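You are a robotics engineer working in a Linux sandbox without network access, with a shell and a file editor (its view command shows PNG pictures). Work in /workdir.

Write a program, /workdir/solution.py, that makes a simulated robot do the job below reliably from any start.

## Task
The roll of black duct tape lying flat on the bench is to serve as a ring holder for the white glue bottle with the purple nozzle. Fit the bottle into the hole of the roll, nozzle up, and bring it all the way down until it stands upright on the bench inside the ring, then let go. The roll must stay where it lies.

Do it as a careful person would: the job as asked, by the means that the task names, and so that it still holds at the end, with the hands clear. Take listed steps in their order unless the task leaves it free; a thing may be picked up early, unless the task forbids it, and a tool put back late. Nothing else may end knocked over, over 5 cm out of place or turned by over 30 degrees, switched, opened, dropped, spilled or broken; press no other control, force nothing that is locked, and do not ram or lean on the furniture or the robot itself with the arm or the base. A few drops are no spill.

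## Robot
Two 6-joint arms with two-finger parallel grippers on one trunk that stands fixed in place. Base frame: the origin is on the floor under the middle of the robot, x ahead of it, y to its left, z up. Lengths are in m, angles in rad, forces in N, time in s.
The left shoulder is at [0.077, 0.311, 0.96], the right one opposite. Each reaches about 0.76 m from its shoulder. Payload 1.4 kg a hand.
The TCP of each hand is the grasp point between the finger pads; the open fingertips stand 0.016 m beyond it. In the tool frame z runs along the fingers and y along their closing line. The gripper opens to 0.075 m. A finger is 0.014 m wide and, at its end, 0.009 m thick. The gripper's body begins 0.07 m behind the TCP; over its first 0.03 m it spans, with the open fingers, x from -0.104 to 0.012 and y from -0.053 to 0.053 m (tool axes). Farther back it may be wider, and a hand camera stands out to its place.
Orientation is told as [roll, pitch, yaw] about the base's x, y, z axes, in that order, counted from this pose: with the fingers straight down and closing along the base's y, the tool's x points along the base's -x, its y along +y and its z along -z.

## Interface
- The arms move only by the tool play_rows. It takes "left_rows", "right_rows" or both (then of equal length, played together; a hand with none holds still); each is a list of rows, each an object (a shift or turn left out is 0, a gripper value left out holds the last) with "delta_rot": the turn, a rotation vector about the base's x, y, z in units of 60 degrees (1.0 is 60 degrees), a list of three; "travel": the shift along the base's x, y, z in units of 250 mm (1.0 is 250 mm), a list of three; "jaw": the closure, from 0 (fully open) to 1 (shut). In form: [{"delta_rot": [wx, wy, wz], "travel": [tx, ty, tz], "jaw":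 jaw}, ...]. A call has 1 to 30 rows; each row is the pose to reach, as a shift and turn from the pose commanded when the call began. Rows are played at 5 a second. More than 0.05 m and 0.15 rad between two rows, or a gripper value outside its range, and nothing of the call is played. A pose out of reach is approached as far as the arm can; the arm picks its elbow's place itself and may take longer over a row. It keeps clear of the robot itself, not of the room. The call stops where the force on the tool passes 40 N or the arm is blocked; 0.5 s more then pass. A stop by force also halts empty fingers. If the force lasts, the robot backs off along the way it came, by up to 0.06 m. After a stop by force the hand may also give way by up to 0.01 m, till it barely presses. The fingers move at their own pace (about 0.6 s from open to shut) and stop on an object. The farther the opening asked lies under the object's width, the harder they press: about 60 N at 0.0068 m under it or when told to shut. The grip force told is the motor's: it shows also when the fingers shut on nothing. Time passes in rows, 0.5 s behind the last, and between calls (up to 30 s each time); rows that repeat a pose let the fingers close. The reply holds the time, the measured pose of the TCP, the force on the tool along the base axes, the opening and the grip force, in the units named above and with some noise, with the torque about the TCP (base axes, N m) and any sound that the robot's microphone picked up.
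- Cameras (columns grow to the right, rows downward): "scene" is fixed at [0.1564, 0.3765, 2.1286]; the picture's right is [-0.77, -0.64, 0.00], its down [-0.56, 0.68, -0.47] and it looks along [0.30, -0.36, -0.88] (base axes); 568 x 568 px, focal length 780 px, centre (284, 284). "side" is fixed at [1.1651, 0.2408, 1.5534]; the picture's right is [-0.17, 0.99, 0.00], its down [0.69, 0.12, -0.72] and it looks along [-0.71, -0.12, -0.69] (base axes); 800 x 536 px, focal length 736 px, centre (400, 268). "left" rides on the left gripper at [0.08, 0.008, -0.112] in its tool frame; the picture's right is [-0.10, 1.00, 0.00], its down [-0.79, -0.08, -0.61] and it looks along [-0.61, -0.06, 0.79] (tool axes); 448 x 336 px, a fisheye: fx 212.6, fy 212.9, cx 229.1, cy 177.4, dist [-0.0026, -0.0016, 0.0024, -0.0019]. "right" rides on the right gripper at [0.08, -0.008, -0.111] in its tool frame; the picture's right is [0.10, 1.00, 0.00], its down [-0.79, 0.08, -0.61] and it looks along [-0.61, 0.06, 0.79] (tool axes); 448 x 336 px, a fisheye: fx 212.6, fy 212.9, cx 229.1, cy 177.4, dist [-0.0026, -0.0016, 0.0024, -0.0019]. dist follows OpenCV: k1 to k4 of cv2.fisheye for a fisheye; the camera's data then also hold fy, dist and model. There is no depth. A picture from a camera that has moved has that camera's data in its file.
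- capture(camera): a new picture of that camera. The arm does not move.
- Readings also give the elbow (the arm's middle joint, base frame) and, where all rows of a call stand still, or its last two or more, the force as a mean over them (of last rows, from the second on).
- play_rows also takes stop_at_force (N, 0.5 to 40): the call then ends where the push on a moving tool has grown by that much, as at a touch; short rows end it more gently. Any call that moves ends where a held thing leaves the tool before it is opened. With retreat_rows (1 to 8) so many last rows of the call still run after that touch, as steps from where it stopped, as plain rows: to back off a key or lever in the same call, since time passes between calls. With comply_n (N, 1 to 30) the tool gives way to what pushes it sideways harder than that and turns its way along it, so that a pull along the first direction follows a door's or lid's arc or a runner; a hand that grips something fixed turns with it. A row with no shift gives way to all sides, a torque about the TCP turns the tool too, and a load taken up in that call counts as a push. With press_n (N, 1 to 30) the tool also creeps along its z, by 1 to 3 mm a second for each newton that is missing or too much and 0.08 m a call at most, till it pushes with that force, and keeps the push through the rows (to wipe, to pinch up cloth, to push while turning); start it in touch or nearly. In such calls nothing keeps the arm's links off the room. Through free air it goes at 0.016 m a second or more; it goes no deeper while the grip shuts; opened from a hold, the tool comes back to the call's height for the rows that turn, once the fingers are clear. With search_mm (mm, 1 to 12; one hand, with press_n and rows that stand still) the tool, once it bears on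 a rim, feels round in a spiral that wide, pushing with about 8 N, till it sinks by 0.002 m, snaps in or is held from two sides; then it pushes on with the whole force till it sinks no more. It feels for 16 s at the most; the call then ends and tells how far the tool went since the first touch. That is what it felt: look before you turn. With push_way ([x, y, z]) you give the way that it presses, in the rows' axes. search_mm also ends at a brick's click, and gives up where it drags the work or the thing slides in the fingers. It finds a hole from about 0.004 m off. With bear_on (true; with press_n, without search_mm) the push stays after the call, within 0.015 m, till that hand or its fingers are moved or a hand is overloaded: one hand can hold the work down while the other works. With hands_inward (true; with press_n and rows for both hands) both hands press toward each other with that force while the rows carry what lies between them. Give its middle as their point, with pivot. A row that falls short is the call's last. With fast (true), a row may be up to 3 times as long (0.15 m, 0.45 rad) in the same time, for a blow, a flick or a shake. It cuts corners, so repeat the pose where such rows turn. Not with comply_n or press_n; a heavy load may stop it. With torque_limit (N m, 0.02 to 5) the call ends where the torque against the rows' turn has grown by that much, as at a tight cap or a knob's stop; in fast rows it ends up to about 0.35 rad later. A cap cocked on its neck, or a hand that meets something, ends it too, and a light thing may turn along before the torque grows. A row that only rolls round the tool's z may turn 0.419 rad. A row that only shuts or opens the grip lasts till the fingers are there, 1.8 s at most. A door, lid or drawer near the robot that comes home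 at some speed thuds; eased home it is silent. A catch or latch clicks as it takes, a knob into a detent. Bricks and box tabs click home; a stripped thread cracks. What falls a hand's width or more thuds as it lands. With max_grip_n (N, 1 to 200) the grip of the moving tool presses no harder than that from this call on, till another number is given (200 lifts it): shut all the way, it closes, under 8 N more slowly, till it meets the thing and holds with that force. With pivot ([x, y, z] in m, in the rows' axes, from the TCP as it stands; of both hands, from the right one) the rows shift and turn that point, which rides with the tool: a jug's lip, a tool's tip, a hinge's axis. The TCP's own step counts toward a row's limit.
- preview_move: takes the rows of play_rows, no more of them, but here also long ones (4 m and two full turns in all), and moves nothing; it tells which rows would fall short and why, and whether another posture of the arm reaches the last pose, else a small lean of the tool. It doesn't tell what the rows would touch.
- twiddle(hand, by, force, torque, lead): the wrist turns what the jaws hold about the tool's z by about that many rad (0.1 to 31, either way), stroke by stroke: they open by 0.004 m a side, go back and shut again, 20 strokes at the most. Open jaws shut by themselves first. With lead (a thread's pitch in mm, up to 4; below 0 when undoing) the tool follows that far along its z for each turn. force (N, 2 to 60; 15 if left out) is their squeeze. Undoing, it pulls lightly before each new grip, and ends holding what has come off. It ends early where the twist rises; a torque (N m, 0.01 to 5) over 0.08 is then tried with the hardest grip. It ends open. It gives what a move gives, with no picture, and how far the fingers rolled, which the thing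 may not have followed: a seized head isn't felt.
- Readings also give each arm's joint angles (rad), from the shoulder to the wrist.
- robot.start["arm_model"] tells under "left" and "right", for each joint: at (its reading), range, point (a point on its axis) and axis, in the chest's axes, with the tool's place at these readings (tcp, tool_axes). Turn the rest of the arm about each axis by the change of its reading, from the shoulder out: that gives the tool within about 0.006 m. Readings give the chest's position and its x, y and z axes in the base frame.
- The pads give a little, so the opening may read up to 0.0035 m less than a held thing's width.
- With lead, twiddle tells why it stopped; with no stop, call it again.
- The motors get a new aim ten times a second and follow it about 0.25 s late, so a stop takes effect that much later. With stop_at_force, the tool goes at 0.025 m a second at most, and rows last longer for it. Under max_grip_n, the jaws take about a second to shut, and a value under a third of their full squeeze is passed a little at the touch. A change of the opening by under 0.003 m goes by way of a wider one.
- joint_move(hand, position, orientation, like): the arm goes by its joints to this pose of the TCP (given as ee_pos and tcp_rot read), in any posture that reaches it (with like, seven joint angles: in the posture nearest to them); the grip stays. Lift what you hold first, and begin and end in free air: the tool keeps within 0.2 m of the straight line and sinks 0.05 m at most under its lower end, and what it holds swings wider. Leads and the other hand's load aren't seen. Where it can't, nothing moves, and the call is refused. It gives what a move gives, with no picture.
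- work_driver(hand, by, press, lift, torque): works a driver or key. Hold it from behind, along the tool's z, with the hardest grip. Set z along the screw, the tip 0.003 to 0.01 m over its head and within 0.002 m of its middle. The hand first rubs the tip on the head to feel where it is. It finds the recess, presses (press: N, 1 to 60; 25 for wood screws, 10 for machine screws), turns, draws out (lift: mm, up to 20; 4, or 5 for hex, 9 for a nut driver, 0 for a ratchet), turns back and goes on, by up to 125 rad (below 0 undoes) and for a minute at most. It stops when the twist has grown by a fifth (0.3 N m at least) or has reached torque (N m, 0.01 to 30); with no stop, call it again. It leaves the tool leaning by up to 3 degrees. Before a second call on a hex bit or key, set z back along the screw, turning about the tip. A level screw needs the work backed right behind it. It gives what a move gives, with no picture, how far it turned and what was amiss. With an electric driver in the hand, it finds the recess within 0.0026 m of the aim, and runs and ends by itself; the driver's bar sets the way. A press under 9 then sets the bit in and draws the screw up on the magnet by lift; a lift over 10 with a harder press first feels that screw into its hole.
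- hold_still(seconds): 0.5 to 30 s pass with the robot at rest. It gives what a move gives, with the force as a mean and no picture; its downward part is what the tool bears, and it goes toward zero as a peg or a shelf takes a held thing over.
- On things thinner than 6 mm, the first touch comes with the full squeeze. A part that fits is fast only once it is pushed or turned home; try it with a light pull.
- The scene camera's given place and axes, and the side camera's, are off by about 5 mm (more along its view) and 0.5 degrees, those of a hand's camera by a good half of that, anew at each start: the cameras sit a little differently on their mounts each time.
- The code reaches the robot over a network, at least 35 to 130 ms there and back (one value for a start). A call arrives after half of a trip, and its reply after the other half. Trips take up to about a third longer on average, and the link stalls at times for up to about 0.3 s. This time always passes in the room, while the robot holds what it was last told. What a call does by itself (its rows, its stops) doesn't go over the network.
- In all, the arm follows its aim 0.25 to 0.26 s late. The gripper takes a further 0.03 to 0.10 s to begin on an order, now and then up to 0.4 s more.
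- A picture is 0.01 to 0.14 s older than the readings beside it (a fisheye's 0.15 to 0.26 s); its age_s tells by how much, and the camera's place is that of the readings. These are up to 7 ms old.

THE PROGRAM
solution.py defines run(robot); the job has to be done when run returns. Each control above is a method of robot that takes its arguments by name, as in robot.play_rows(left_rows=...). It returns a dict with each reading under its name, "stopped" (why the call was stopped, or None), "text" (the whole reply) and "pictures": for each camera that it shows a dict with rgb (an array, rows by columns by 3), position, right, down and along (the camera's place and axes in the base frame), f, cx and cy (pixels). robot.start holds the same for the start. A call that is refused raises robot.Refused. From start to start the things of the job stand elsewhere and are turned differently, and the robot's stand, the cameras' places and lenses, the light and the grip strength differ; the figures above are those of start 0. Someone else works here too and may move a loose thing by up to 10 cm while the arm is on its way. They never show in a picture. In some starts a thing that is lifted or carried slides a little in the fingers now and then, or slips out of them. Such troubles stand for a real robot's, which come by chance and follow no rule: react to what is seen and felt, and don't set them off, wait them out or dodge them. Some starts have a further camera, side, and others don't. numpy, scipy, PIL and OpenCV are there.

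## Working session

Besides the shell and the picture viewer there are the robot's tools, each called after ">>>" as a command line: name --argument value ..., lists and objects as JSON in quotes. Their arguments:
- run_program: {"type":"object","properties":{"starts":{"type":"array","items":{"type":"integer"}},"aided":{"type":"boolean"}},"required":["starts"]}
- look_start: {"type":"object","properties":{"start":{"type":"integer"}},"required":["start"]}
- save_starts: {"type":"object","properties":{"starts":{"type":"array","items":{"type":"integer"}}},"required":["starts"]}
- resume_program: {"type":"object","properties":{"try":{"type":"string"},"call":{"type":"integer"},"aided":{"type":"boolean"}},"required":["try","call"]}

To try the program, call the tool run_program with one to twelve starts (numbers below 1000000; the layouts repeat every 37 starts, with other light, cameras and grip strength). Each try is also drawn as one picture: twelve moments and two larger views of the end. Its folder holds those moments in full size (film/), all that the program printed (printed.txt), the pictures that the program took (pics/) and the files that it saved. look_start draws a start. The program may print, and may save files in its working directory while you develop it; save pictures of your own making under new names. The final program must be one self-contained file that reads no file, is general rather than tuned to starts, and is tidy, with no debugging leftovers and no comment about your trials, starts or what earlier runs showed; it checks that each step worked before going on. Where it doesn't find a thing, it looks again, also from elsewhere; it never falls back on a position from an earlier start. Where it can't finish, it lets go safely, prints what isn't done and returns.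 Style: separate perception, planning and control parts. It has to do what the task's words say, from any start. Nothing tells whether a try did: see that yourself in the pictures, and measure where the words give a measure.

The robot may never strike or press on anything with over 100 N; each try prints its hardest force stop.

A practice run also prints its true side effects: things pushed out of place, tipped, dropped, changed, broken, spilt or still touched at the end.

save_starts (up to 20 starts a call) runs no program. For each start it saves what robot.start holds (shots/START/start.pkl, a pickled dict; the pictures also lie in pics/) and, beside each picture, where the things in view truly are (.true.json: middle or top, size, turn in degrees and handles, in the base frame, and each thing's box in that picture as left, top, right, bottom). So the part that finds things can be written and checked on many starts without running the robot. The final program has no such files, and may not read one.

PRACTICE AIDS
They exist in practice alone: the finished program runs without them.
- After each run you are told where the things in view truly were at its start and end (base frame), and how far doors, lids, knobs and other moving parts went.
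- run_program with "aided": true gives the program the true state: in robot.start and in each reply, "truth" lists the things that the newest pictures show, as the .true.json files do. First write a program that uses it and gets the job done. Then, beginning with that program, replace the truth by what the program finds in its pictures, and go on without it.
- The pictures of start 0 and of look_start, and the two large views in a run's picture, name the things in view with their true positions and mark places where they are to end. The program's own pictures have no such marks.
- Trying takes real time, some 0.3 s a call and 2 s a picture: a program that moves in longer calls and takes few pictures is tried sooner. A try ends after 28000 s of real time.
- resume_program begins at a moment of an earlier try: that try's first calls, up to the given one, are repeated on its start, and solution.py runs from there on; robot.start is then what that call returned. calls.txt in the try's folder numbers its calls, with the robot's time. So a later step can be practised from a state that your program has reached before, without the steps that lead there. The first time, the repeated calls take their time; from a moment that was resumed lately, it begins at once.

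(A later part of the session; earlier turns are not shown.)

```bash
cd /workdir && cat src/f_plan.py
```

```text
# ----------------------------------------------------------------------------
# Planning
# ----------------------------------------------------------------------------

BODY_GRIP, CAP_GRIP = 0.084, BOTTLE.CAP_MIDDLE
MOST_SKEW = 0.55
OVER_BOTTLE = BOTTLE.height + 0.025
RETREAT = (0.11, 0.03)
CARRY_HEIGHT, HOP_HEIGHT, BESIDE_ROLL = 0.012, ROLL.HEIGHT + 0.022, 0.10
EASY_REACH = 0.67
# The fixed cameras may show the things this much farther off than they are.
SIGHT_ERROR = 0.02
STAGING_COST, CAP_INSERTION_COST, FAILURE_COST = 3.0, 50.0, 1.5


class Grip(namedtuple("Grip", "height dip short cost")):
    """How high the fingers take the bottle, how they dip, and how far the TCP stays short of its axis."""

    def tool(self, foot, heading):
        return backed(tool_pose(foot + self.height * UP, heading, self.dip), self.short, 0.0)


BODY_GRIPS = [Grip(BODY_GRIP, 0.44, 0.0, 0.0), Grip(BODY_GRIP, 0.35, 0.0, 0.5), Grip(BODY_GRIP, 0.54, 0.0, 0.5)]
CAP_GRIPS = [Grip(CAP_GRIP, 0.44, 0.0, 0.0), Grip(CAP_GRIP, 0.26, 0.0, 0.5), Grip(CAP_GRIP, 0.09, 0.0, 1.5)]
FINGERTIP_GRIP = Grip(CAP_GRIP, 0.0, 0.012, 3.0)


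class Transfer:
    """One way to take the bottle and set it down again, in the ring or at a better place."""

    def __init__(self, side, grip, heading, place, last_heading, cost):
        self.side, self.grip, self.cost = side, grip, cost
        self.heading, self.place, self.last_heading = heading, place, last_heading

    def approach(self, bottle):
        """Three poses: well back and above the bottle's tip, just before the bottle, and round it."""
        height = self.grip.height
        grasp = self.grip.tool(bottle.apply(height * UP) - height * UP, self.heading)
        return [backed(grasp, 0.13, OVER_BOTTLE - height), backed(grasp, 0.075, 0.005), backed(grasp, -0.002, 0.0)]


def other(side):
    return SIDES[1 - SIDES.index(side)]


def way_through(poses, stride=0.03):
    return poses[:1] + [pose for a, b in zip(poses, poses[1:]) for pose in steps_between(a, b, stride)]


def hand_balls(poses):
    centres = np.concatenate([pose.apply(HandShape.BALLS[:, :3]) for pose in poses])
    return centres, np.tile(HandShape.BALLS[:, 3], len(poses))


def clearance(poses, things=(), other_hand=()):
    """Least room between a hand at these poses and the bench, the things and the other hand."""
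    centres, radii = hand_balls(poses)
    room = centres[:, 2] - BENCH
    for thing in things:
        local = thing.pose.inverse().apply(centres)
        beside = np.maximum(np.hypot(local[:, 0], local[:, 1]) - thing.shape.rows[:, 1].max(), 0)
        room = np.minimum(room, np.hypot(beside, np.maximum(local[:, 2] - thing.shape.height, 0)))
    if other_hand:
        others, sizes = hand_balls(other_hand)
        gaps = np.linalg.norm(centres[:, None] - others, axis=-1) - sizes
        room = np.minimum(room, gaps.min(axis=1) - 0.025)
    return np.min(room - radii)


class Planner:
    def __init__(self, start, world):
        self.chains = {side: Chain(start, side) for side in SIDES}
        self.world = world
        self.known_holds = {}
        self.failures = []

    def note_failure(self, transfer):
        """From now on that kind of grip costs more, and so does stretching an arm."""
        self.failures.append(transfer)
        self.known_holds.clear()

    def reaches(self, side, poses):
        chain, joints = self.chains[side], None
        for pose in poses:
            joints = chain.inverse(self.world.hands[side].reading_for(pose), joints)
            if joints is None or chain.spare_reach(joints) < 0.003:
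                return False
        return True

    def holds(self, side, foot, grip):
        """The headings at which an arm can hold a bottle standing there, with a cost for each."""
        key = (side, *np.round(foot, 3), grip)
        if key not in self.known_holds:
            chain, holds = self.chains[side], {}
            lifted = foot + (HOP_HEIGHT if grip in BODY_GRIPS else CARRY_HEIGHT) * UP
            for swing in np.radians(np.arange(-60, 61, 10)):
                heading = bearing(foot - chain.root) + swing
                joints = chain.inverse(chain.drawn_in(grip.tool(lifted, heading), SIGHT_ERROR))
                if joints is not None:
                    spare = chain.spare_reach(joints) - SIGHT_ERROR - grip.short
                    stretch = np.exp((0.024 - spare) / 0.007)
                    holds[heading] = (swing / 0.7) ** 2 + (1 + 2 * len(self.failures)) * stretch
            self.known_holds[key] = holds
        return self.known_holds[key]

    def transfers(self, grips, foot, place):
        for side, grip in product(SIDES, grips):
            failures = sum((failed.side, failed.grip.height) == (side, grip.height) for failed in self.failures)
            for heading, first_cost in self.holds(side, foot, grip).items():
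                for last_heading, last_cost in self.holds(side, place, grip).items():
                    cost = grip.cost + first_cost + last_cost + 0.5 * (last_heading - heading) ** 2
                    yield Transfer(side, grip, heading, place, last_heading, cost + FAILURE_COST * failures)

    def beside_roll(self, foot):
        """Where the bottle, carried low from there, is raised to get over the rim."""
        roll = self.world.roll.pose.p
        return roll + (foot - roll) * min(1.0, BESIDE_ROLL / distance(foot, roll))

    def goes_into_ring(self, transfer):
        return distance(transfer.place, self.world.roll.pose.p) < ROLL.HOLE

    def carrying_poses(self, transfer, foot):
        feet = [transfer.place + CARRY_HEIGHT * UP, transfer.place]
        if self.goes_into_ring(transfer):
            beside = self.beside_roll(foot)
            feet = [beside + CARRY_HEIGHT * UP, beside + HOP_HEIGHT * UP,
                    transfer.place + HOP_HEIGHT * UP, transfer.place]
        poses = [transfer.grip.tool(foot + CARRY_HEIGHT * UP, transfer.heading)]
        poses += [transfer.grip.tool(place, transfer.last_heading) for place in feet]
        return poses + [backed(poses[-1], *RETREAT)]

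    def best(self, transfers, bottle):
        """The cheapest of the transfers whose whole way is free and within reach."""
        for transfer in sorted(transfers, key=lambda transfer: transfer.cost):
            poses = transfer.approach(bottle) + self.carrying_poses(transfer, bottle.p)
            nearest = [self.chains[transfer.side].drawn_in(pose, SIGHT_ERROR) for pose in poses]
            if clearance(way_through(poses), [self.world.roll]) > 0.012 and self.reaches(transfer.side, nearest):
                return transfer
        return None

    def insertion(self, bottle, grips):
        """The best way to put the bottle from this pose straight into the ring."""
        transfers = []
        for transfer in self.transfers(grips, bottle.p, self.world.roll.pose.p):
            skew = abs(wrap(transfer.heading - bottle.yaw, np.pi))
            by_cap = transfer.grip in CAP_GRIPS
            transfer.cost += CAP_INSERTION_COST if by_cap else (skew / 0.3) ** 3
            if by_cap or skew < MOST_SKEW:
                transfers.append(transfer)
        return self.best(transfers, bottle)

    def stations(self, foot):
        """Where the bottle may be set down: on its line to the roll, and beside the roll in easier reach.

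        The bench's front edge runs across the robot, so the bench goes at least as near as the things on it.
        """
        roll, beside = self.world.roll.pose.p, self.beside_roll(foot)
        nearest = min(foot[0], roll[0] - ROLL.CORE)
        berth = distance(beside, roll) - 0.005
        around = [roll + BESIDE_ROLL * level(angle) for angle in np.radians(np.arange(0, 360, 4))]
        safe = [place for place in around
                if place[0] > nearest and distance(np.linspace(foot, place, 20), roll).min() > berth]

        def effort(place):
            reach = max(EASY_REACH, *(distance(place, chain.root) for chain in self.chains.values()))
            return reach + 0.1 * distance(foot, place)

        return [*np.linspace(foot, beside, 1 + int(distance(foot, beside) / 0.05)), *sorted(safe, key=effort)[:1]]

    def staging(self, bottle):
        """The best way to turn the bottle by its cap, or bring it nearer, for a grip on its body.

        Where one turn does not get it far enough round, the cost of a second one is added.
        """
        transfers = []
        for place, chain in product(self.stations(bottle.p), self.chains.values()):
            yaw = bearing(place - chain.root)
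            sequel = self.insertion(upright(place, yaw), BODY_GRIPS)
            for transfer in self.transfers([*CAP_GRIPS, FINGERTIP_GRIP], bottle.p, place) if sequel else ():
                skew = abs(wrap(bottle.yaw + transfer.last_heading - transfer.heading - yaw, np.pi))
                transfer.cost += STAGING_COST + sequel.cost + 5 * distance(place, bottle.p)
                transfer.cost += (skew / 0.2) ** 2 if skew < 0.5 * MOST_SKEW else 2 * STAGING_COST + 4 * skew
                transfers.append(transfer)
        return self.best(transfers, bottle)

    def next_transfer(self):
        bottle = self.world.bottle.pose
        direct = self.insertion(bottle, BODY_GRIPS)
        if direct and direct.cost < STAGING_COST:
            return direct
        options = [option for option in (direct, self.staging(bottle), self.insertion(bottle, CAP_GRIPS)) if option]
        if not options:
            raise Setback("no arm can take the bottle to the roll")
        return min(options, key=lambda option: option.cost)

    def rest_pose(self, side):
        outward = np.sign(self.chains[side].root[1])
        return tool_pose([0.30, 0.36 * outward, BENCH + 0.24], -0.5 * outward, 0.95)

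    def overlook_pose(self, side):
        outward = np.sign(self.chains[side].root[1])
        return tool_pose([0.44, 0.20 * outward, BENCH + 0.28], -0.2 * outward, 0.85)

    def watch_pose(self, side, working_poses):
        """A pose for the free hand that shows the things from the side, clear of the working hand."""
        roll, outward = self.world.roll.pose, np.sign(self.chains[side].root[1])
        rim = roll.apply(ROLL.section(ROLL.rows[-1], np.linspace(0, 2 * np.pi, 24)))
        working, options = way_through(working_poses), []
        for heading in -outward * np.radians(np.arange(20, 91, 10)):
            for gap in np.arange(0.18, 0.52, 0.04):
                pose = tool_pose(roll.p - gap * level(heading) + 0.16 * UP, heading, 0.7)
                blocked = hidden(pose.apply(HandShape.CAMERA), rim, [self.world.bottle]).mean()
                parallel = abs(np.cos(heading - working[-1].heading))
                swing = heading - bearing(pose.p - self.chains[side].root)
                options.append((gap + 0.3 * blocked + 0.15 * parallel ** 2 + 0.05 * swing ** 2, pose))
        for _, pose in sorted(options, key=lambda option: option[0]):
            if clearance([pose], self.world.things, working) > 0.04 and self.reaches(side, [pose]):
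                return pose
        return self.rest_pose(side)

    def route(self, side, goal):
        """Waypoints that bring an empty hand to the goal without touching anything."""
        start, rest = self.world.hands[side].pose, self.rest_pose(side)
        obstacles = self.world.things, [self.world.hands[other(side)].pose]
        room = min(0.03, clearance([start, goal], *obstacles) - 0.003)
        away, near = backed(start, 0.08, 0.04), backed(goal, 0.08, 0.04)
        high = [Pose([*pose.p[:2], BENCH + 0.3], pose.R) for pose in (start, goal)]
        for vias in ([], [near], [away], [away, near], [rest], [away, rest, near], high):
            way = way_through([start, *vias, goal])
            if clearance(way, *obstacles) > room and self.reaches(side, way[1:]):
                return [*vias, goal]
        raise Setback(f"the {side} hand has no free way")
```

```bash
cd /workdir && cat src/g_arm.py src/a_geom.py
```

```text
# ----------------------------------------------------------------------------
# Control: one arm
# ----------------------------------------------------------------------------

# Of each joint: N m per rad that it gives way, and the rad by which friction holds it back.
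STIFFNESS = np.array([80.0, 80.0, 1.0, 80.0, 11.5, 11.5, 11.5])
FRICTION = np.array([0.004, 0.017, 0.0, 0.011, 0.010, 0.005, 0.004])
BOTTLE_WEIGHT, GRIP_FORCE = 3.05, 40
# A hand that rests turned much farther than this from its aim counts as blocked.
MOST_LEAD = 0.175
# In one row a joint turns by at most this many rad for each metre of the hand's stride.
JOINT_PACE = 2.0
ROWS_PER_CALL = 30


class Arm:
    """Moves a hand along straight lines, aiming past the goal by what the soft joints lose."""

    def __init__(self, robot, side, hand):
        self.robot, self.side, self.hand = robot, side, hand
        self.chain = Chain(robot.start, side)
        self.joints = self.aim = self.chain.home
        self.aim_is_known = False
        self.load = 0.0

    @property
    def opening(self):
        return self.hand.shape.opening

    def send(self, control, aim, **arguments):
        """Calls a control of the robot that leaves the motors at this aim, and takes its readings."""
        try:
            reply = control(**arguments)
        except self.robot.Refused as refusal:
            raise Setback(f"the {self.side} arm refused a move: {refusal}") from refusal
        self.hand.follow(tool_reading(reply, self.side))
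        self.hand.shape.opening = reply[self.side + "_opening"]
        rough = np.array(reply[self.side + "_joint angles"])
        exact = self.chain.inverse(self.hand.carrier.pose, rough)
        self.joints, self.aim = rough if exact is None else exact, aim
        if reply["stopped"]:
            self.aim, self.aim_is_known = self.joints, False
            raise Setback(reply["stopped"])

    def play(self, aims, jaw=None, **options):
        """Sends joint aims as rows, each a shift and turn from the last aim of the call before."""
        origin, rows = self.chain.forward(self.aim), []
        for aim in aims:
            step = self.chain.forward(aim).minus(origin)
            rows.append({"travel": (step[:3] / 0.25).tolist(), "delta_rot": (step[3:] / (np.pi / 3)).tolist()})
            if jaw is not None:
                rows[-1]["jaw"] = jaw
        self.send(self.robot.play_rows, aims[-1], **{self.side + "_rows": rows}, **options)

    def sag(self, joints):
        tool, points, axes = self.chain.links(joints)
        return -self.load * np.cross(axes, tool.p - points)[:, 2] / STIFFNESS

    def resting_aim(self, joints):
        """The aim that holds the arm still at these joints; friction takes over part of a long lead."""
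        sag = self.sag(joints)
        hand = self.chain.forward(joints) @ self.hand.local
        lead = np.linalg.norm(hand.minus(self.chain.forward(joints - sag))[3:])
        share = np.clip((lead - MOST_LEAD) / 0.04, 0.0, 0.9)
        return joints - sag + share * np.clip(sag, -FRICTION, FRICTION)

    def anchor(self):
        """Sets the motors' aim outright, for at the start and after a stop it is only roughly known."""
        aim = self.resting_aim(self.joints)
        pose = self.chain.forward(aim)
        self.send(self.robot.joint_move, aim, hand=self.side, position=pose.p.tolist(),
                  orientation=tool_angles(pose), like=aim.tolist())
        self.aim_is_known = True

    def joints_for(self, pose, seed):
        """Joint angles for a true pose of the hand, or for one a little nearer where it is just out of reach."""
        for short in (0.0, 0.002, 0.004):
            joints = self.chain.inverse(self.hand.reading_for(self.chain.drawn_in(pose, short)), seed)
            if joints is not None:
                return joints
        raise Setback(f"the {self.side} arm cannot reach that far")

    def joint_way(self, goals, stride):
        """Joint angles that take the true hand straight through the goals.

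        The joints lag unequally, so the hand keeps to its line only while none of them turns fast.
        """
        way = [self.joints]
        for pose in way_through([self.hand.pose, *goals], stride)[1:]:
            ahead = self.joints_for(pose, way[-1])
            rows = 1 + int(np.abs(ahead - way[-1]).max() / (JOINT_PACE * stride))
            way.extend(np.linspace(way[-1], ahead, rows + 1)[1:])
        return way

    def move(self, *goals, stride=0.012):
        """Takes the true hand through the goals, a stride at most in each row."""
        if not self.aim_is_known:
            self.anchor()
        way, aims = self.joint_way(goals, stride), [self.aim]
        for joints, ahead in zip(way, way[1:]):
            turning = np.sign(ahead - joints) * (np.abs(ahead - joints) > 0.002 / (len(way) - 1))
            aim = ahead - self.sag(ahead) + turning * FRICTION
            rows = steps_between(self.chain.forward(aims[-1]), self.chain.forward(aim), 0.04)
            aims.extend(np.linspace(aims[-1], aim, len(rows) + 1)[1:])
            if len(aims) > ROWS_PER_CALL - 5 or ahead is way[-1]:
                self.play([*aims[1:], aims[-1], self.resting_aim(ahead)])
                aims = [self.aim]

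    def bear(self, load):
        """From the next move on, allows for this weight in the hand."""
        if load != self.load:
            self.load, self.hand.doubt = load, min(1.0, self.hand.doubt + 0.15)

    def shut(self):
        self.play([self.aim] * 4, jaw=1.0, max_grip_n=GRIP_FORCE)

    def open(self):
        self.play([self.aim] * 3, jaw=0.0)
"""Stands the glue bottle in the hole of the duct tape roll.

Perception fits solid models of the bottle and the roll to the edges in the pictures. The same fit
tells where the hands truly are, for their motors read some degrees off.
Planning chooses an arm and a grip. Where the bottle's flat sides face the wrong way, it is first
turned by its cap.
Control has one hand carry the bottle while the other hand's camera watches from the side, and it
checks each step by the pictures and by the opening of the fingers.
"""

from collections import namedtuple
from itertools import product

import cv2
import numpy as np

# ----------------------------------------------------------------------------
# Geometry
# ----------------------------------------------------------------------------

UP = np.array([0.0, 0.0, 1.0])
FINGERS_DOWN = np.diag([-1.0, 1.0, -1.0])


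def rotation(vector):
    return cv2.Rodrigues(np.asarray(vector, float))[0]


def rotation_vector(matrix):
    axis = 0.5 * np.array([matrix[2, 1] - matrix[1, 2], matrix[0, 2] - matrix[2, 0],
                           matrix[1, 0] - matrix[0, 1]])
    sine, cosine = np.linalg.norm(axis), 0.5 * (np.trace(matrix) - 1)
    if cosine < -0.99:
        return cv2.Rodrigues(np.ascontiguousarray(matrix))[0].ravel()
    return axis if sine < 1e-9 else axis * np.arctan2(sine, cosine) / sine


def squared_up(axes):
    """The rotation nearest to axes that were rounded."""
    left, _, right = np.linalg.svd(axes)
    return left @ right


def unit(vectors):
    return vectors / np.maximum(np.linalg.norm(vectors, axis=-1, keepdims=True), 1e-12)


def level(angle):
    """Horizontal unit vector with this compass angle."""
    return np.array([np.cos(angle), np.sin(angle), 0.0])


def bearing(vector):
    return np.arctan2(vector[1], vector[0])


def wrap(angle, period=2 * np.pi):
    return (angle + period / 2) % period - period / 2


class Pose:
    """A place p and axes R (columns)."""

    def __init__(self, p=(0.0, 0.0, 0.0), R=None):
        self.p = np.array(p, float)
        self.R = np.eye(3) if R is None else np.array(R, float)

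    def __matmul__(self, other):
        return Pose(self.R @ other.p + self.p, self.R @ other.R)

    def inverse(self):
        return Pose(-self.R.T @ self.p, self.R.T)

    def apply(self, points):
        return np.asarray(points) @ self.R.T + self.p

    def moved(self, shift=(0.0, 0.0, 0.0), turn=(0.0, 0.0, 0.0)):
        return Pose(self.p + shift, rotation(turn) @ self.R)

    def turned_about(self, point, turn):
        return Pose(point + rotation(turn) @ (self.p - point), rotation(turn) @ self.R)

    def minus(self, other):
        """Shift and turn that lead from the other pose to this one."""
        return np.r_[self.p - other.p, rotation_vector(self.R @ other.R.T)]

    def toward(self, other, share):
        step = share * other.minus(self)
        return self.moved(step[:3], step[3:])

    @property
    def yaw(self):
        return bearing(self.R[:, 0])

    @property
    def heading(self):
        """Of a tool: the compass angle that its fingers point to."""
        return bearing(np.cross(self.R[:, 1], UP))

    @property
    def tilt(self):
        return np.arccos(np.clip(self.R[2, 2], -1, 1))


def steps_between(start, goal, stride):
    """Poses on the straight way to the goal, a stride apart at most; 1 rad counts as 0.3 m."""
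    change = goal.minus(start)
    count = int(max(np.linalg.norm(change[:3]), 0.3 * np.linalg.norm(change[3:])) / stride) + 1
    return [start.toward(goal, k / count) for k in range(1, count + 1)]


def upright(place, yaw=0.0):
    return Pose(place, rotation(yaw * UP))


def tool_pose(place, heading, dip):
    """Fingers along the heading, dipping below the horizontal, closing horizontally."""
    return Pose(place, rotation(heading * UP) @ rotation([0, dip - np.pi / 2, 0]) @ FINGERS_DOWN)


def backed(tool, back, rise):
    """A tool's pose drawn back level against its heading, and raised."""
    return tool.moved(rise * UP - back * level(tool.heading))


def distance(a, b):
    """Horizontal distance between two places."""
    return np.linalg.norm((a - b)[..., :2], axis=-1)


class Chain:
    """Kinematics of one arm, as its motors read it."""

    def __init__(self, start, side):
        model = start["arm_model"][side]
        chest = Pose(start["chest position"], np.array(start["chest axes"]).T)
        self.home = np.array(model["at"])
        self.limits = np.array(model["range"])
        self.points = chest.apply(model["point"])
        self.axes = unit(np.array(model["axis"]) @ chest.R.T)
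        self.tool = chest @ Pose(model["tcp"], squared_up(np.array(model["tool_axes"]).T))
        self.root = self.points[0]

    def links(self, joints):
        """The tool's pose, and a point and the direction of every joint's axis."""
        frame, points, axes = Pose(), [], []
        for point, axis, change in zip(self.points, self.axes, joints - self.home):
            points.append(frame.apply(point))
            axes.append(frame.R @ axis)
            turn = rotation(axis * change)
            frame = frame @ Pose(point - turn @ point, turn)
        return frame @ self.tool, np.array(points), np.array(axes)

    def forward(self, joints):
        return self.links(joints)[0]

    def spare_reach(self, joints):
        """How much farther from the shoulder the wrist could go."""
        shoulder, elbow, wrist = self.links(joints)[1][[1, 3, 4]]
        return np.linalg.norm(elbow - shoulder) + np.linalg.norm(wrist - elbow) - np.linalg.norm(wrist - shoulder)

    def drawn_in(self, pose, length):
        """The pose shifted level toward the shoulder."""
        return pose.moved(-length * level(bearing(pose.p - self.root)))

    def inverse(self, goal, seed=None):
        """Joint angles for the goal, or None where it is out of reach."""
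        joints, miss = np.array(self.home if seed is None else seed), np.inf
        for _ in range(40):
            pose, points, axes = self.links(joints)
            error = goal.minus(pose) * [1, 1, 1, 0.3, 0.3, 0.3]
            last, miss = miss, np.linalg.norm(error)
            if miss < 5e-5:
                return joints
            if miss > last:
                break
            jacobian = np.vstack([np.cross(axes, pose.p - points).T, 0.3 * axes.T])
            step = jacobian.T @ np.linalg.solve(jacobian @ jacobian.T + 2e-5 * np.eye(6), error)
            step *= min(1.0, 0.4 / max(np.abs(step).max(), 1e-9))
            joints = np.clip(joints + step, *self.limits.T)
        return None
```

```bash
cd /workdir && cat src/h_job.py
```

```text
# ----------------------------------------------------------------------------
# Control: the job
# ----------------------------------------------------------------------------

ATTEMPTS = 16
GRIP_WIDTHS = {BODY_GRIP: (0.037, 0.054), CAP_GRIP: (0.025, 0.033)}
SHUT, OPEN = 0.004, 0.070
CLEAR_OF_ROLL = BESIDE_ROLL - 0.012
HOVER_HEIGHT, ENTERED_HEIGHT = ROLL.HEIGHT + 0.010, ROLL.HEIGHT - 0.016
# The soft wrist swings the bottle's foot forward by this much as the bench takes the weight.
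LANDING_CREEP = 0.002


class Slip(Setback):
    """The bottle did not stay in the fingers as it was gripped."""


class Lost(Setback):
    """No search finds the things."""


class Job:
    """Does the task step by step; after a setback it lets go, looks afresh and tries again."""

    def __init__(self, robot):
        self.world = World(robot)
        self.planner = Planner(robot.start, self.world)
        self.arms = {side: Arm(robot, side, self.world.hands[side]) for side in SIDES}
        self.bottle, self.roll = self.world.things
        self.worker = None
        self.grip_width = 0.0
        self.bench_places = []

    def run(self):
        for _ in range(ATTEMPTS):
            try:
                self.find_things()
                if self.world.off_centre() < ROLL.OUTER + 0.015:
                    self.inspect()
                self.bring_bottle_into_ring()
                self.rest()
            except Setback as setback:
                print("Setback:", setback)
                self.let_go()
                if isinstance(setback, Lost):
                    break
            else:
                print("Done: the bottle stands upright on the bench inside the roll.")
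                return
        print("Not done: the bottle does not stand inside the roll.")

    def find_things(self):
        """Searches with the fixed cameras, and failing that with the hands' cameras too, from two places."""
        if self.world.survey(self.world.fixed_cameras):
            return
        for outlook in 2 * [self.planner.rest_pose, self.planner.overlook_pose]:
            for side in SIDES:
                self.travel(side, outlook(side))
            if self.world.survey([*self.world.fixed_cameras, *SIDES]):
                return
        raise Lost("the cameras do not show both the roll and the bottle standing on the bench")

    def inspect(self):
        """Looks from close by at a bottle that seems to be in the ring."""
        for side in SIDES:
            self.travel(side, self.planner.watch_pose(side, [self.world.hands[other(side)].pose]))
        self.world.look(RELEASED)

    def bring_bottle_into_ring(self):
        for _ in range(4):
            if self.world.bottle_is_in_ring():
                return
            transfer = self.planner.next_transfer()
            try:
                self.do_transfer(transfer)
            except Setback as setback:
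                if not isinstance(setback, Slip):
                    self.planner.note_failure(transfer)
                raise
        if not self.world.bottle_is_in_ring():
            raise Setback("the bottle is still outside the ring")

    def do_transfer(self, transfer):
        watcher, foot = other(transfer.side), self.bottle.pose.p
        carrying = self.planner.carrying_poses(transfer, foot)
        self.travel(watcher, self.planner.watch_pose(watcher, transfer.approach(self.bottle.pose) + carrying))
        self.pick_up(transfer)
        if self.planner.goes_into_ring(transfer):
            beside = self.planner.beside_roll(on_bench(self.bottle.pose.p))
            self.carry_low(beside, transfer.last_heading)
            self.watch_closely(watcher, carrying[1:])
            self.insert(beside)
            self.set_down(self.roll.pose.p)
        else:
            self.carry_low(transfer.place, transfer.last_heading)
            self.set_down(transfer.place)
        self.world.look(HELD)
        if not self.world.bottle_stands():
            raise Setback("the bottle has not come down on the bench")
        self.release()
        self.world.look(RELEASED)
        if not self.world.bottle_stands():
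            raise Setback("the bottle does not stand upright after letting go")
        self.bottle.pose = upright(on_bench(self.bottle.pose.p), self.bottle.pose.yaw)

    def travel(self, side, goal):
        self.arms[side].move(*self.planner.route(side, goal), stride=0.035)

    def watch_closely(self, side, working_poses):
        pose, roll = self.planner.watch_pose(side, working_poses), self.roll.pose.p
        if distance(pose.p, roll) < distance(self.world.hands[side].pose.p, roll) - 0.05:
            self.travel(side, pose)
            self.world.look(HELD)

    def pick_up(self, transfer):
        """Closes in on the bottle, looking at each stage, grips it and lifts it a little."""
        self.travel(transfer.side, transfer.approach(self.bottle.pose)[0])
        if self.world.follow_moves():
            raise Setback("the bottle or the roll has been moved")
        arm = self.worker = self.arms[transfer.side]
        planned = self.bottle.pose
        for stage in (1, 2, 2):
            self.world.look(STANDING)
            change = self.bottle.pose.minus(planned)
            if np.linalg.norm(change[:3]) > 0.025 or abs(change[5]) > 0.3:
                raise Setback("the bottle does not stand as it did when the grip was planned")
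            goal = transfer.approach(self.bottle.pose)[stage]
            if np.linalg.norm(goal.p - arm.hand.pose.p) > 0.003:
                arm.move(goal)
        self.bench_places += [self.roll.pose.p, on_bench(self.bottle.pose.p)]
        arm.shut()
        narrowest, widest = GRIP_WIDTHS[transfer.grip.height]
        if not narrowest < arm.opening < widest:
            raise Setback(f"the fingers closed to {arm.opening:.3f} m, which does not fit the grip")
        if transfer.grip in BODY_GRIPS:
            squared = wrap(arm.hand.pose.heading - self.bottle.pose.yaw, np.pi)
            self.bottle.pose = self.bottle.pose.moved(turn=0.5 * squared * UP)
        self.bottle.ride_on(arm.hand)
        self.grip_width = arm.opening
        arm.bear(BOTTLE_WEIGHT)
        self.carry(self.holding(self.bottle.pose.p + CARRY_HEIGHT * UP), stride=0.004)
        self.world.look(HELD)

    def holding(self, foot, heading=None):
        """The pose of the working hand that holds the bottle upright with its foot there."""
        turn = 0.0 if heading is None else wrap(heading - self.worker.hand.pose.heading)
        return upright(foot, self.bottle.pose.yaw + turn) @ self.bottle.local.inverse()

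    def carry(self, *poses, stride=0.012):
        """Moves the hand with the bottle, and feels whether it still holds it as before."""
        try:
            self.worker.move(*poses, stride=stride)
        finally:
            if abs(self.worker.opening - self.grip_width) > 0.0025:
                raise Slip(f"the grip closed from {self.grip_width:.3f} m to {self.worker.opening:.3f} m")

    def carry_low(self, place, heading):
        """Carries the bottle just above the bench in short moves, looking on the way."""
        start, first_heading = self.bottle.pose.p, self.worker.hand.pose.heading
        legs = 1 + int(distance(start, place) / 0.08)
        for share in np.arange(1, legs + 1) / legs:
            self.bench_places.append(on_bench(start + share * (place - start)))
            goal = self.holding(self.bench_places[-1] + CARRY_HEIGHT * UP,
                                first_heading + share * wrap(heading - first_heading))
            for pose in steps_between(self.worker.hand.pose, goal, 0.028):
                self.carry(pose)
            self.world.look(HELD)

    def raise_above_rim(self, beside):
        height = HOP_HEIGHT
        for _ in range(3):
            self.carry(self.holding(beside + height * UP))
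            self.world.look(HELD)
            shortfall = BENCH + HOP_HEIGHT - self.bottle.pose.p[2]
            if shortfall < 0.005:
                return height
            height += 0.5 * shortfall
        raise Setback("the bottle does not come high enough to pass over the rim")

    def insert(self, beside):
        """Raises the bottle beside the roll, centres it over the hole and lowers it in."""
        height = self.raise_above_rim(beside)
        way = [beside + height * UP]
        for tolerance in (0.003, 0.004, 0.005, 0.006):
            way += [self.roll.pose.p + height * UP, self.roll.pose.p + HOVER_HEIGHT * UP]
            self.carry(*[self.holding(foot) for foot in way])
            self.world.look(HELD)
            if self.world.misfit() < tolerance:
                break
            way = []
        else:
            raise Setback("the bottle does not come to hang over the middle of the hole")
        self.carry(self.holding(self.roll.pose.p + ENTERED_HEIGHT * UP), stride=0.008)
        self.world.look(HELD)
        if self.bottle.pose.p[2] > BENCH + ROLL.HEIGHT - 0.005:
            raise Setback("the bottle has not gone into the hole")

    def set_down(self, place):
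        """Lowers the bottle till the bench takes its weight; the soft arm sinks as long as it does not."""
        goal = backed(self.holding(on_bench(place)), LANDING_CREEP, -0.005)
        for _ in range(3):
            self.worker.bear(BOTTLE_WEIGHT)
            self.carry(goal, stride=0.006)
            height = self.worker.hand.pose.p[2]
            self.unload()
            sunk = height - self.worker.hand.pose.p[2]
            if sunk < 0.012:
                return
            goal = goal.moved(-sunk * UP)
        raise Setback("the bottle finds nothing to stand on")

    def unload(self):
        """Takes the pull for the bottle's weight off the arm."""
        if self.worker.load:
            self.worker.bear(0.0)
            self.worker.move(self.worker.hand.pose)

    def release(self):
        """Opens the fingers and draws the hand back."""
        arm = self.worker
        self.bottle.ride_on(None)
        arm.open()
        if arm.opening < OPEN:
            raise Setback("the fingers have not opened")
        arm.move(backed(arm.hand.pose, *RETREAT))
        self.worker = None

    def let_go(self):
        """After a setback: puts a held bottle down where it can stand, and clears the hands."""
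        for _ in range(3):
            if not self.bottle.carrier or self.worker.opening < SHUT or attempt(self.put_down_safely):
                break
        for _ in range(3):
            if self.worker:
                attempt(self.unload)
                attempt(self.release)
        if not self.worker or self.worker.opening > OPEN:
            self.worker = None
            attempt(self.rest)

    def look_at_held_bottle(self):
        self.grip_width = self.worker.opening
        if not attempt(lambda: self.world.look(SLIPPED)) and self.world.follow_moves():
            attempt(lambda: self.world.look(SLIPPED))

    def put_down_safely(self):
        """Takes a bottle that hangs or leans in the fingers upright over free bench, or into the hole."""
        self.look_at_held_bottle()
        if self.world.bottle_stands():
            return
        foot, roll = self.bottle.pose.p, self.roll.pose.p
        if distance(foot, roll) < 0.012 and foot[2] < BENCH + ROLL.HEIGHT - 0.012:
            foot = roll
        elif distance(foot, roll) < CLEAR_OF_ROLL and foot[2] > BENCH + 0.5 * ROLL.HEIGHT:
            free = max(reversed(self.bench_places), key=lambda place: min(distance(place, roll), CLEAR_OF_ROLL))
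            height = max(foot[2] - BENCH, HOP_HEIGHT)
            self.carry(self.worker.hand.pose.moved((BENCH + height - foot[2]) * UP))
            self.carry(self.holding(free + height * UP))
            self.look_at_held_bottle()
            foot = free
        self.set_down(foot)

    def rest(self):
        for side in SIDES:
            self.travel(side, self.planner.rest_pose(side))


def attempt(step):
    """Does a step of letting go and tells whether it worked; the steps after it have to be done anyway."""
    try:
        step()
    except Setback as setback:
        print("While letting go:", setback)
        return False
    return True


def run(robot):
    Job(robot).run()
```

```bash
cd /workdir && cat src/e_world.py src/d_find.py; grep -n -i "stop" runs/035_start30/trace.txt | head; grep -n -i "stop" runs/035_start30/printed.txt | head; cat stats.py
```

```text
# ----------------------------------------------------------------------------
# Perception: keeping track of the things and the hands
# ----------------------------------------------------------------------------

SIDES = ("left", "right")
CONFIRMED = 0.17
# How far the bottle may be from where it is thought to be, and how far it may have sunk and tipped besides.
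STANDING = slack([0.004, 0.004, 0.0005], [0.003, 0.003, 0.15]), 0.0, [0.0]
HELD = slack([0.001, 0.001, 0.003], [0.01, 0.01, 0.1]), 0.018, [0.0]
RELEASED = slack(0.004, [0.04, 0.04, 0.15]), 0.0, [0.0]
SLIPPED = slack(0.004, [0.06, 0.06, 0.3]), 0.12, [-0.2, 0.0, 0.2]


class Setback(Exception):
    """A step did not work; the message says what was seen or felt."""


def tool_reading(reply, side):
    roll, pitch, yaw = reply[side + "_tcp_rot"]
    axes = rotation([0, 0, yaw]) @ rotation([0, pitch, 0]) @ rotation([roll, 0, 0])
    return Pose(reply[side + "_ee_pos"], axes @ FINGERS_DOWN)


def tool_angles(pose):
    """Roll, pitch and yaw of a tool's pose, as the robot counts them."""
    turn = pose.R @ FINGERS_DOWN
    return np.array([np.arctan2(turn[2, 1], turn[2, 2]), -np.arcsin(turn[2, 0]), bearing(turn[:, 0])]).tolist()


def on_bench(place):
    return np.r_[place[:2], BENCH]


class Hand(Body):
    """A gripper's true pose. It rides on the motors' reading, off by what the pictures show.

    The doubt in that offset, up to 1, grows as the hand moves and shrinks with each look.
    """

    def __init__(self, start, side):
        reading = tool_reading(start, side)
        super().__init__(reading, HandShape(start[side + "_opening"]), Body(reading))
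        self.mount = reading.inverse() @ camera_pose(start["pictures"][side])
        self.doubt = 1.0

    def follow(self, reading):
        step = reading.minus(self.carrier.pose)
        self.doubt = min(1.0, self.doubt + np.linalg.norm(step[:3]) / 0.35 + np.linalg.norm(step[3:]) / 1.5)
        self.carrier.pose = reading

    def reading_for(self, pose):
        return pose @ self.local.inverse()

    def leeway(self):
        return self.doubt * slack(0.010, 0.06)


class World:
    """Where the bottle, the roll and the hands are, as far as the pictures tell."""

    def __init__(self, robot):
        self.robot = robot
        self.fixed_cameras = sorted(set(robot.start["pictures"]) - set(SIDES))
        self.hands = {side: Hand(robot.start, side) for side in SIDES}
        self.bottle, self.roll = Body(Pose(), BOTTLE), Body(Pose(), ROLL)
        self.things = [self.bottle, self.roll]
        self.scenery = [*self.things, *self.hands.values()]
        self.overseer = None

    def view(self, camera):
        picture = self.robot.capture(camera=camera)["pictures"][camera]
        hand = self.hands.get(camera)
        if hand is None:
            return View(picture, camera_pose(picture))
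        hand.follow(camera_pose(picture) @ hand.mount.inverse())
        return View(picture, hand.pose @ hand.mount, hand)

    def survey(self, cameras):
        """Searches for both things afresh, if possible in one picture. Tells whether it found them."""
        for hand in self.hands.values():
            hand.local, hand.doubt = Pose(), 1.0
        bottle = roll = self.overseer = None
        for camera in cameras:
            view, scenery = self.view(camera), list(self.hands.values())
            seen_bottle = find(view, BOTTLE, scenery)
            seen_roll = find(view, ROLL, scenery + ([Body(seen_bottle, BOTTLE)] if seen_bottle else []))
            bottle, roll = seen_bottle or bottle, seen_roll or roll
            if seen_bottle and seen_roll:
                self.overseer = camera if camera in self.fixed_cameras else None
                break
        if bottle and roll:
            self.bottle.pose, self.roll.pose = bottle, roll
        return bool(bottle and roll)

    def follow_moves(self):
        """Tells whether the fixed camera that found the things shows one elsewhere now, and notes where."""
        moved = False
        if self.overseer:
            view = self.view(self.overseer)
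            for thing in self.things:
                others = [body for body in self.scenery if body is not thing]
                seen = None if thing.carrier else find(view, thing.shape, others)
                if seen and 0.012 < distance(seen.p, thing.pose.p) < 0.13:
                    thing.pose, moved = seen, True
        return moved

    def look(self, state):
        """Measures the things and the hands with both hand cameras."""
        leeway, slide, leans = state
        views = [self.view(side) for side in SIDES]
        before = [(body, body.local) for body in self.scenery]
        for view in views:
            if view.carrier.doubt > 0.3:
                self.find_hand(view)
        if slide:
            fit_from_best(self.bottle, self.slid_poses(slide, leans), leeway, views, [self.bottle], self.scenery,
                          (4.0, 2.5, 1.5))
        slacks = {hand: hand.leeway() for hand in self.hands.values()}
        slacks.update({self.bottle: leeway, self.roll: slack([0.001, 0.001, 0.0001], 0.0005)})
        fit(slacks, views, self.things, self.scenery, (4.0, 2.5, 1.5, 1.0, 1.0))
        try:
            self.confirm(views)
        except Setback:
            for body, local in before:
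                body.local = local
            raise
        for hand in self.hands.values():
            hand.doubt = 0.1

    def slid_poses(self, slide, leans):
        """Where the held bottle would be after sinking in the fingers, to the bench at most, and tipping there."""
        bottle, grip = self.bottle.pose, self.bottle.carrier.pose.p
        depths = np.arange(0, np.clip(bottle.p[2] - BENCH + 0.01, 0.001, slide + 0.001), 0.006)
        return [bottle.moved(-depth * UP).turned_about(grip, bottle.R @ [across, along, 0])
                for depth in depths for across in leans for along in leans]

    def find_hand(self, view):
        """Corrects a hand that has moved far, by the things that its camera shows."""
        hand, eye = view.carrier, view.pose.p
        things = [thing for thing in self.things if thing.carrier is not hand]
        turns = likely_turns(view, things, self.scenery, 0.18 * hand.doubt)
        starts = [hand.pose.turned_about(eye, turn) for turn in turns]
        before = hand.pose
        score = fit_from_best(hand, [before, *starts], hand.leeway(), [view], things, self.scenery,
                              (5.0, 3.5, 2.5, 1.5))
        if score < CONFIRMED:
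            hand.pose = before

    def confirm(self, views):
        for thing, name in zip(self.things, ("bottle", "roll")):
            if agreement(views, [thing], self.scenery) < CONFIRMED:
                raise Setback(f"the {name} does not show where it was expected")
        for view, side in zip(views, SIDES):
            rim = Edges(view, self.roll, self.scenery).support()
            if agreement([view], self.things, self.scenery) < CONFIRMED or len(rim) > 60 and rim.mean() < 0.15:
                raise Setback(f"the {side} camera does not show the things where they were expected")

    def off_centre(self):
        """How far the bottle's foot is, seen from above, from the middle of the hole."""
        return distance(self.bottle.pose.p, self.roll.pose.p)

    def misfit(self):
        """The same, but across the bottle, where it has twice the room, it counts half."""
        along, across, _ = self.bottle.pose.R.T @ (on_bench(self.bottle.pose.p) - self.roll.pose.p)
        return np.hypot(along, 0.5 * across)

    def bottle_stands(self):
        return abs(self.bottle.pose.p[2] - BENCH) < 0.005 and self.bottle.pose.tilt < 0.08

    def bottle_is_in_ring(self):
        return self.bottle_stands() and self.off_centre() < 0.016


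# ----------------------------------------------------------------------------
# Perception: searching the pictures
# ----------------------------------------------------------------------------

BENCH = 0.80
FOUND = 0.27
WORK_AREA = np.mgrid[0.34:0.96:0.007, -0.56:0.56:0.007, BENCH:BENCH + 0.5].reshape(3, -1).T


def rate(view, points, across, kinds, width):
    """For each trial placing of edge points (first axis), how well the picture steps across them."""
    pixels = view.project(points)
    normals = unit(view.project(points + 0.0005 * across) - pixels)
    inner, outer = view.sample(pixels - width * normals), view.sample(pixels + width * normals)
    height = step_height(outer - inner, 0.5 * (inner + outer)[..., 0], kinds)
    return np.mean(view.shows(pixels) * height ** 2 / (height ** 2 + 0.25 ** 2), axis=-1)


def peaks(trials, scores, apart, count):
    """The best few trials that differ from each other by more than apart."""
    scores, best = np.array(scores), []
    while len(best) < count and scores.size and scores.max() > 0:
        best.append(trials[np.argmax(scores)])
        scores[np.linalg.norm(trials - best[-1], axis=1) <= apart] = 0
    return best


def thinned(count, most):
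    return np.linspace(0, count - 1, min(count, most)).astype(int)


def likely_places(view, shape):
    """Places on the bench where the round part of the shape matches the picture best."""
    places = WORK_AREA[view.shows(view.project(WORK_AREA + shape.centre), margin=0)]
    if not len(places):
        return []
    sight = places - view.pose.p
    distance = np.median(np.linalg.norm(sight[:, :2], axis=1))
    points, across, kinds = shape.edges(np.array([-distance, 0, view.pose.p[2] - BENCH]))
    keep = np.flatnonzero(shape.is_round(kinds))
    keep = keep[thinned(len(keep), 70)]
    forward = unit(sight * [1, 1, 0])
    axes = np.stack([forward, np.cross(UP, forward), UP + 0 * forward], axis=1)
    scores = rate(view, points[keep] @ axes + places[:, None], across[keep] @ axes, kinds[keep], 2.5)
    return peaks(places, scores, 0.025, 4)


def find(view, shape, scenery):
    """Searches a whole picture for a thing standing on the bench; gives its pose or None."""
    yaws = np.radians(np.arange(0, 360, 30)) if shape is BOTTLE else [0.0]
    leeway = slack([0.02, 0.02, 0.03], 0.06) if view.carrier else slack([0.02, 0.02, 0.006], 0.01)
    leeway[5] = 0.4
    best, pose = FOUND, None
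    for place in likely_places(view, shape):
        thing = Body(upright(place), shape)
        starts = [upright(place, yaw) for yaw in yaws]
        score = fit_from_best(thing, starts, leeway, [view], [thing], scenery, (2.5, 1.5, 1.0))
        if score > best:
            best, pose = score, upright([*thing.pose.p[:2], BENCH], thing.pose.yaw)
    return pose


def likely_turns(view, things, scenery, span):
    """Turns of a camera about itself that lay the things' edges best on its picture."""
    found = [Edges(view, thing, scenery) for thing in things]
    keep = thinned(sum(edges.count for edges in found), 160)
    if len(keep) < 20:
        return []
    eye = view.pose.p
    points = np.concatenate([edges.thing.pose.apply(edges.local) for edges in found])[keep] - eye
    across = np.concatenate([edges.across @ edges.thing.pose.R.T for edges in found])[keep]
    kinds = np.concatenate([edges.kinds for edges in found])[keep]
    swings = np.arange(-span, span, 0.012)
    turns = np.stack(np.meshgrid(swings, swings, [-0.3 * span, 0, 0.3 * span]), axis=-1).reshape(-1, 3)
    turns = turns @ view.pose.R.T
    matrices = np.array([rotation(turn) for turn in turns])
    return peaks(turns, rate(view, points @ matrices + eye, across @ matrices, kinds, 3.0), 0.05, 3)
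import sys,glob,re,pickle,numpy as np
for run in [r for p in sys.argv[1:] for r in sorted(glob.glob('runs/'+p),key=lambda s:(s[:8],int(s.split('start')[1])))]:
    T=open(run+'/trace.txt').read().split('\n'); pr=open(run+'/printed.txt').read().strip().split('\n')
    P,S=pickle.load(open(run+'/plays.pkl','rb'))
    tr=[p['tr'] for p in P if p['tr'][0] and p['tr'][1]]
    out=''
    if tr:
        r0=np.array(tr[0][1]['centre']); rm=max(np.linalg.norm(np.array(r['centre'])-r0) for b,r in tr)
        b,r=tr[-1]; off=np.array(b['centre'])-r['centre']
        over=[(b['centre'][2]-0.8873-0.0497) for b,r in tr if 0.008<np.hypot(*(np.array(b['centre'])-r['centre'])[:2])<0.065]
        hov=[np.hypot(*(np.array(b['centre'])-r['centre'])[:2]) for b,r in tr if np.hypot(*(np.array(b['centre'])-r['centre'])[:2])<0.03 and b['centre'][2]>0.937]
        out=f"roll{1000*rm:.0f} end{1000*np.hypot(*off[:2]):.0f} tilt{max(b['tilt'] for b,r in tr)} minz{1000*min(over,default=0.099):.0f} hov{[round(1000*h) for h in hov]}"
    L=[l for l in T if re.match(r'\s*[\d.]+ look',l)]
    ag=np.array([[float(x) for x in re.findall(r'(-?\d\.\d\d)/(\d+)',l)[k]] for l in L for k in range(4)]).reshape(-1,4,2)
    rl=ag[:,[1,3]].reshape(-1,2); bo=(ag[:,[0,2],0]*(ag[:,[0,2],1]+10)).sum(1)/(ag[:,[0,2],1].sum(1)+10)
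    E=np.array([[float(x) for x in re.search(r'err \[(.*?)\]',l).group(1).split()] for l in L if 'err [' in l] or [[0,0,0]])
    print(run[5:],f"t{P[-1]['t']:.0f}",out,f"looks{len(L)} minroll{rl[rl[:,1]>60,0].min():.2f} minbot{bo.min():.2f} err{np.abs(E).max():.1f}",'stops',sum(bool(p['stopped']) for p in P),'setbacks',sum(l.startswith(('Setb','While')) for l in pr),pr[-1][:8])
```

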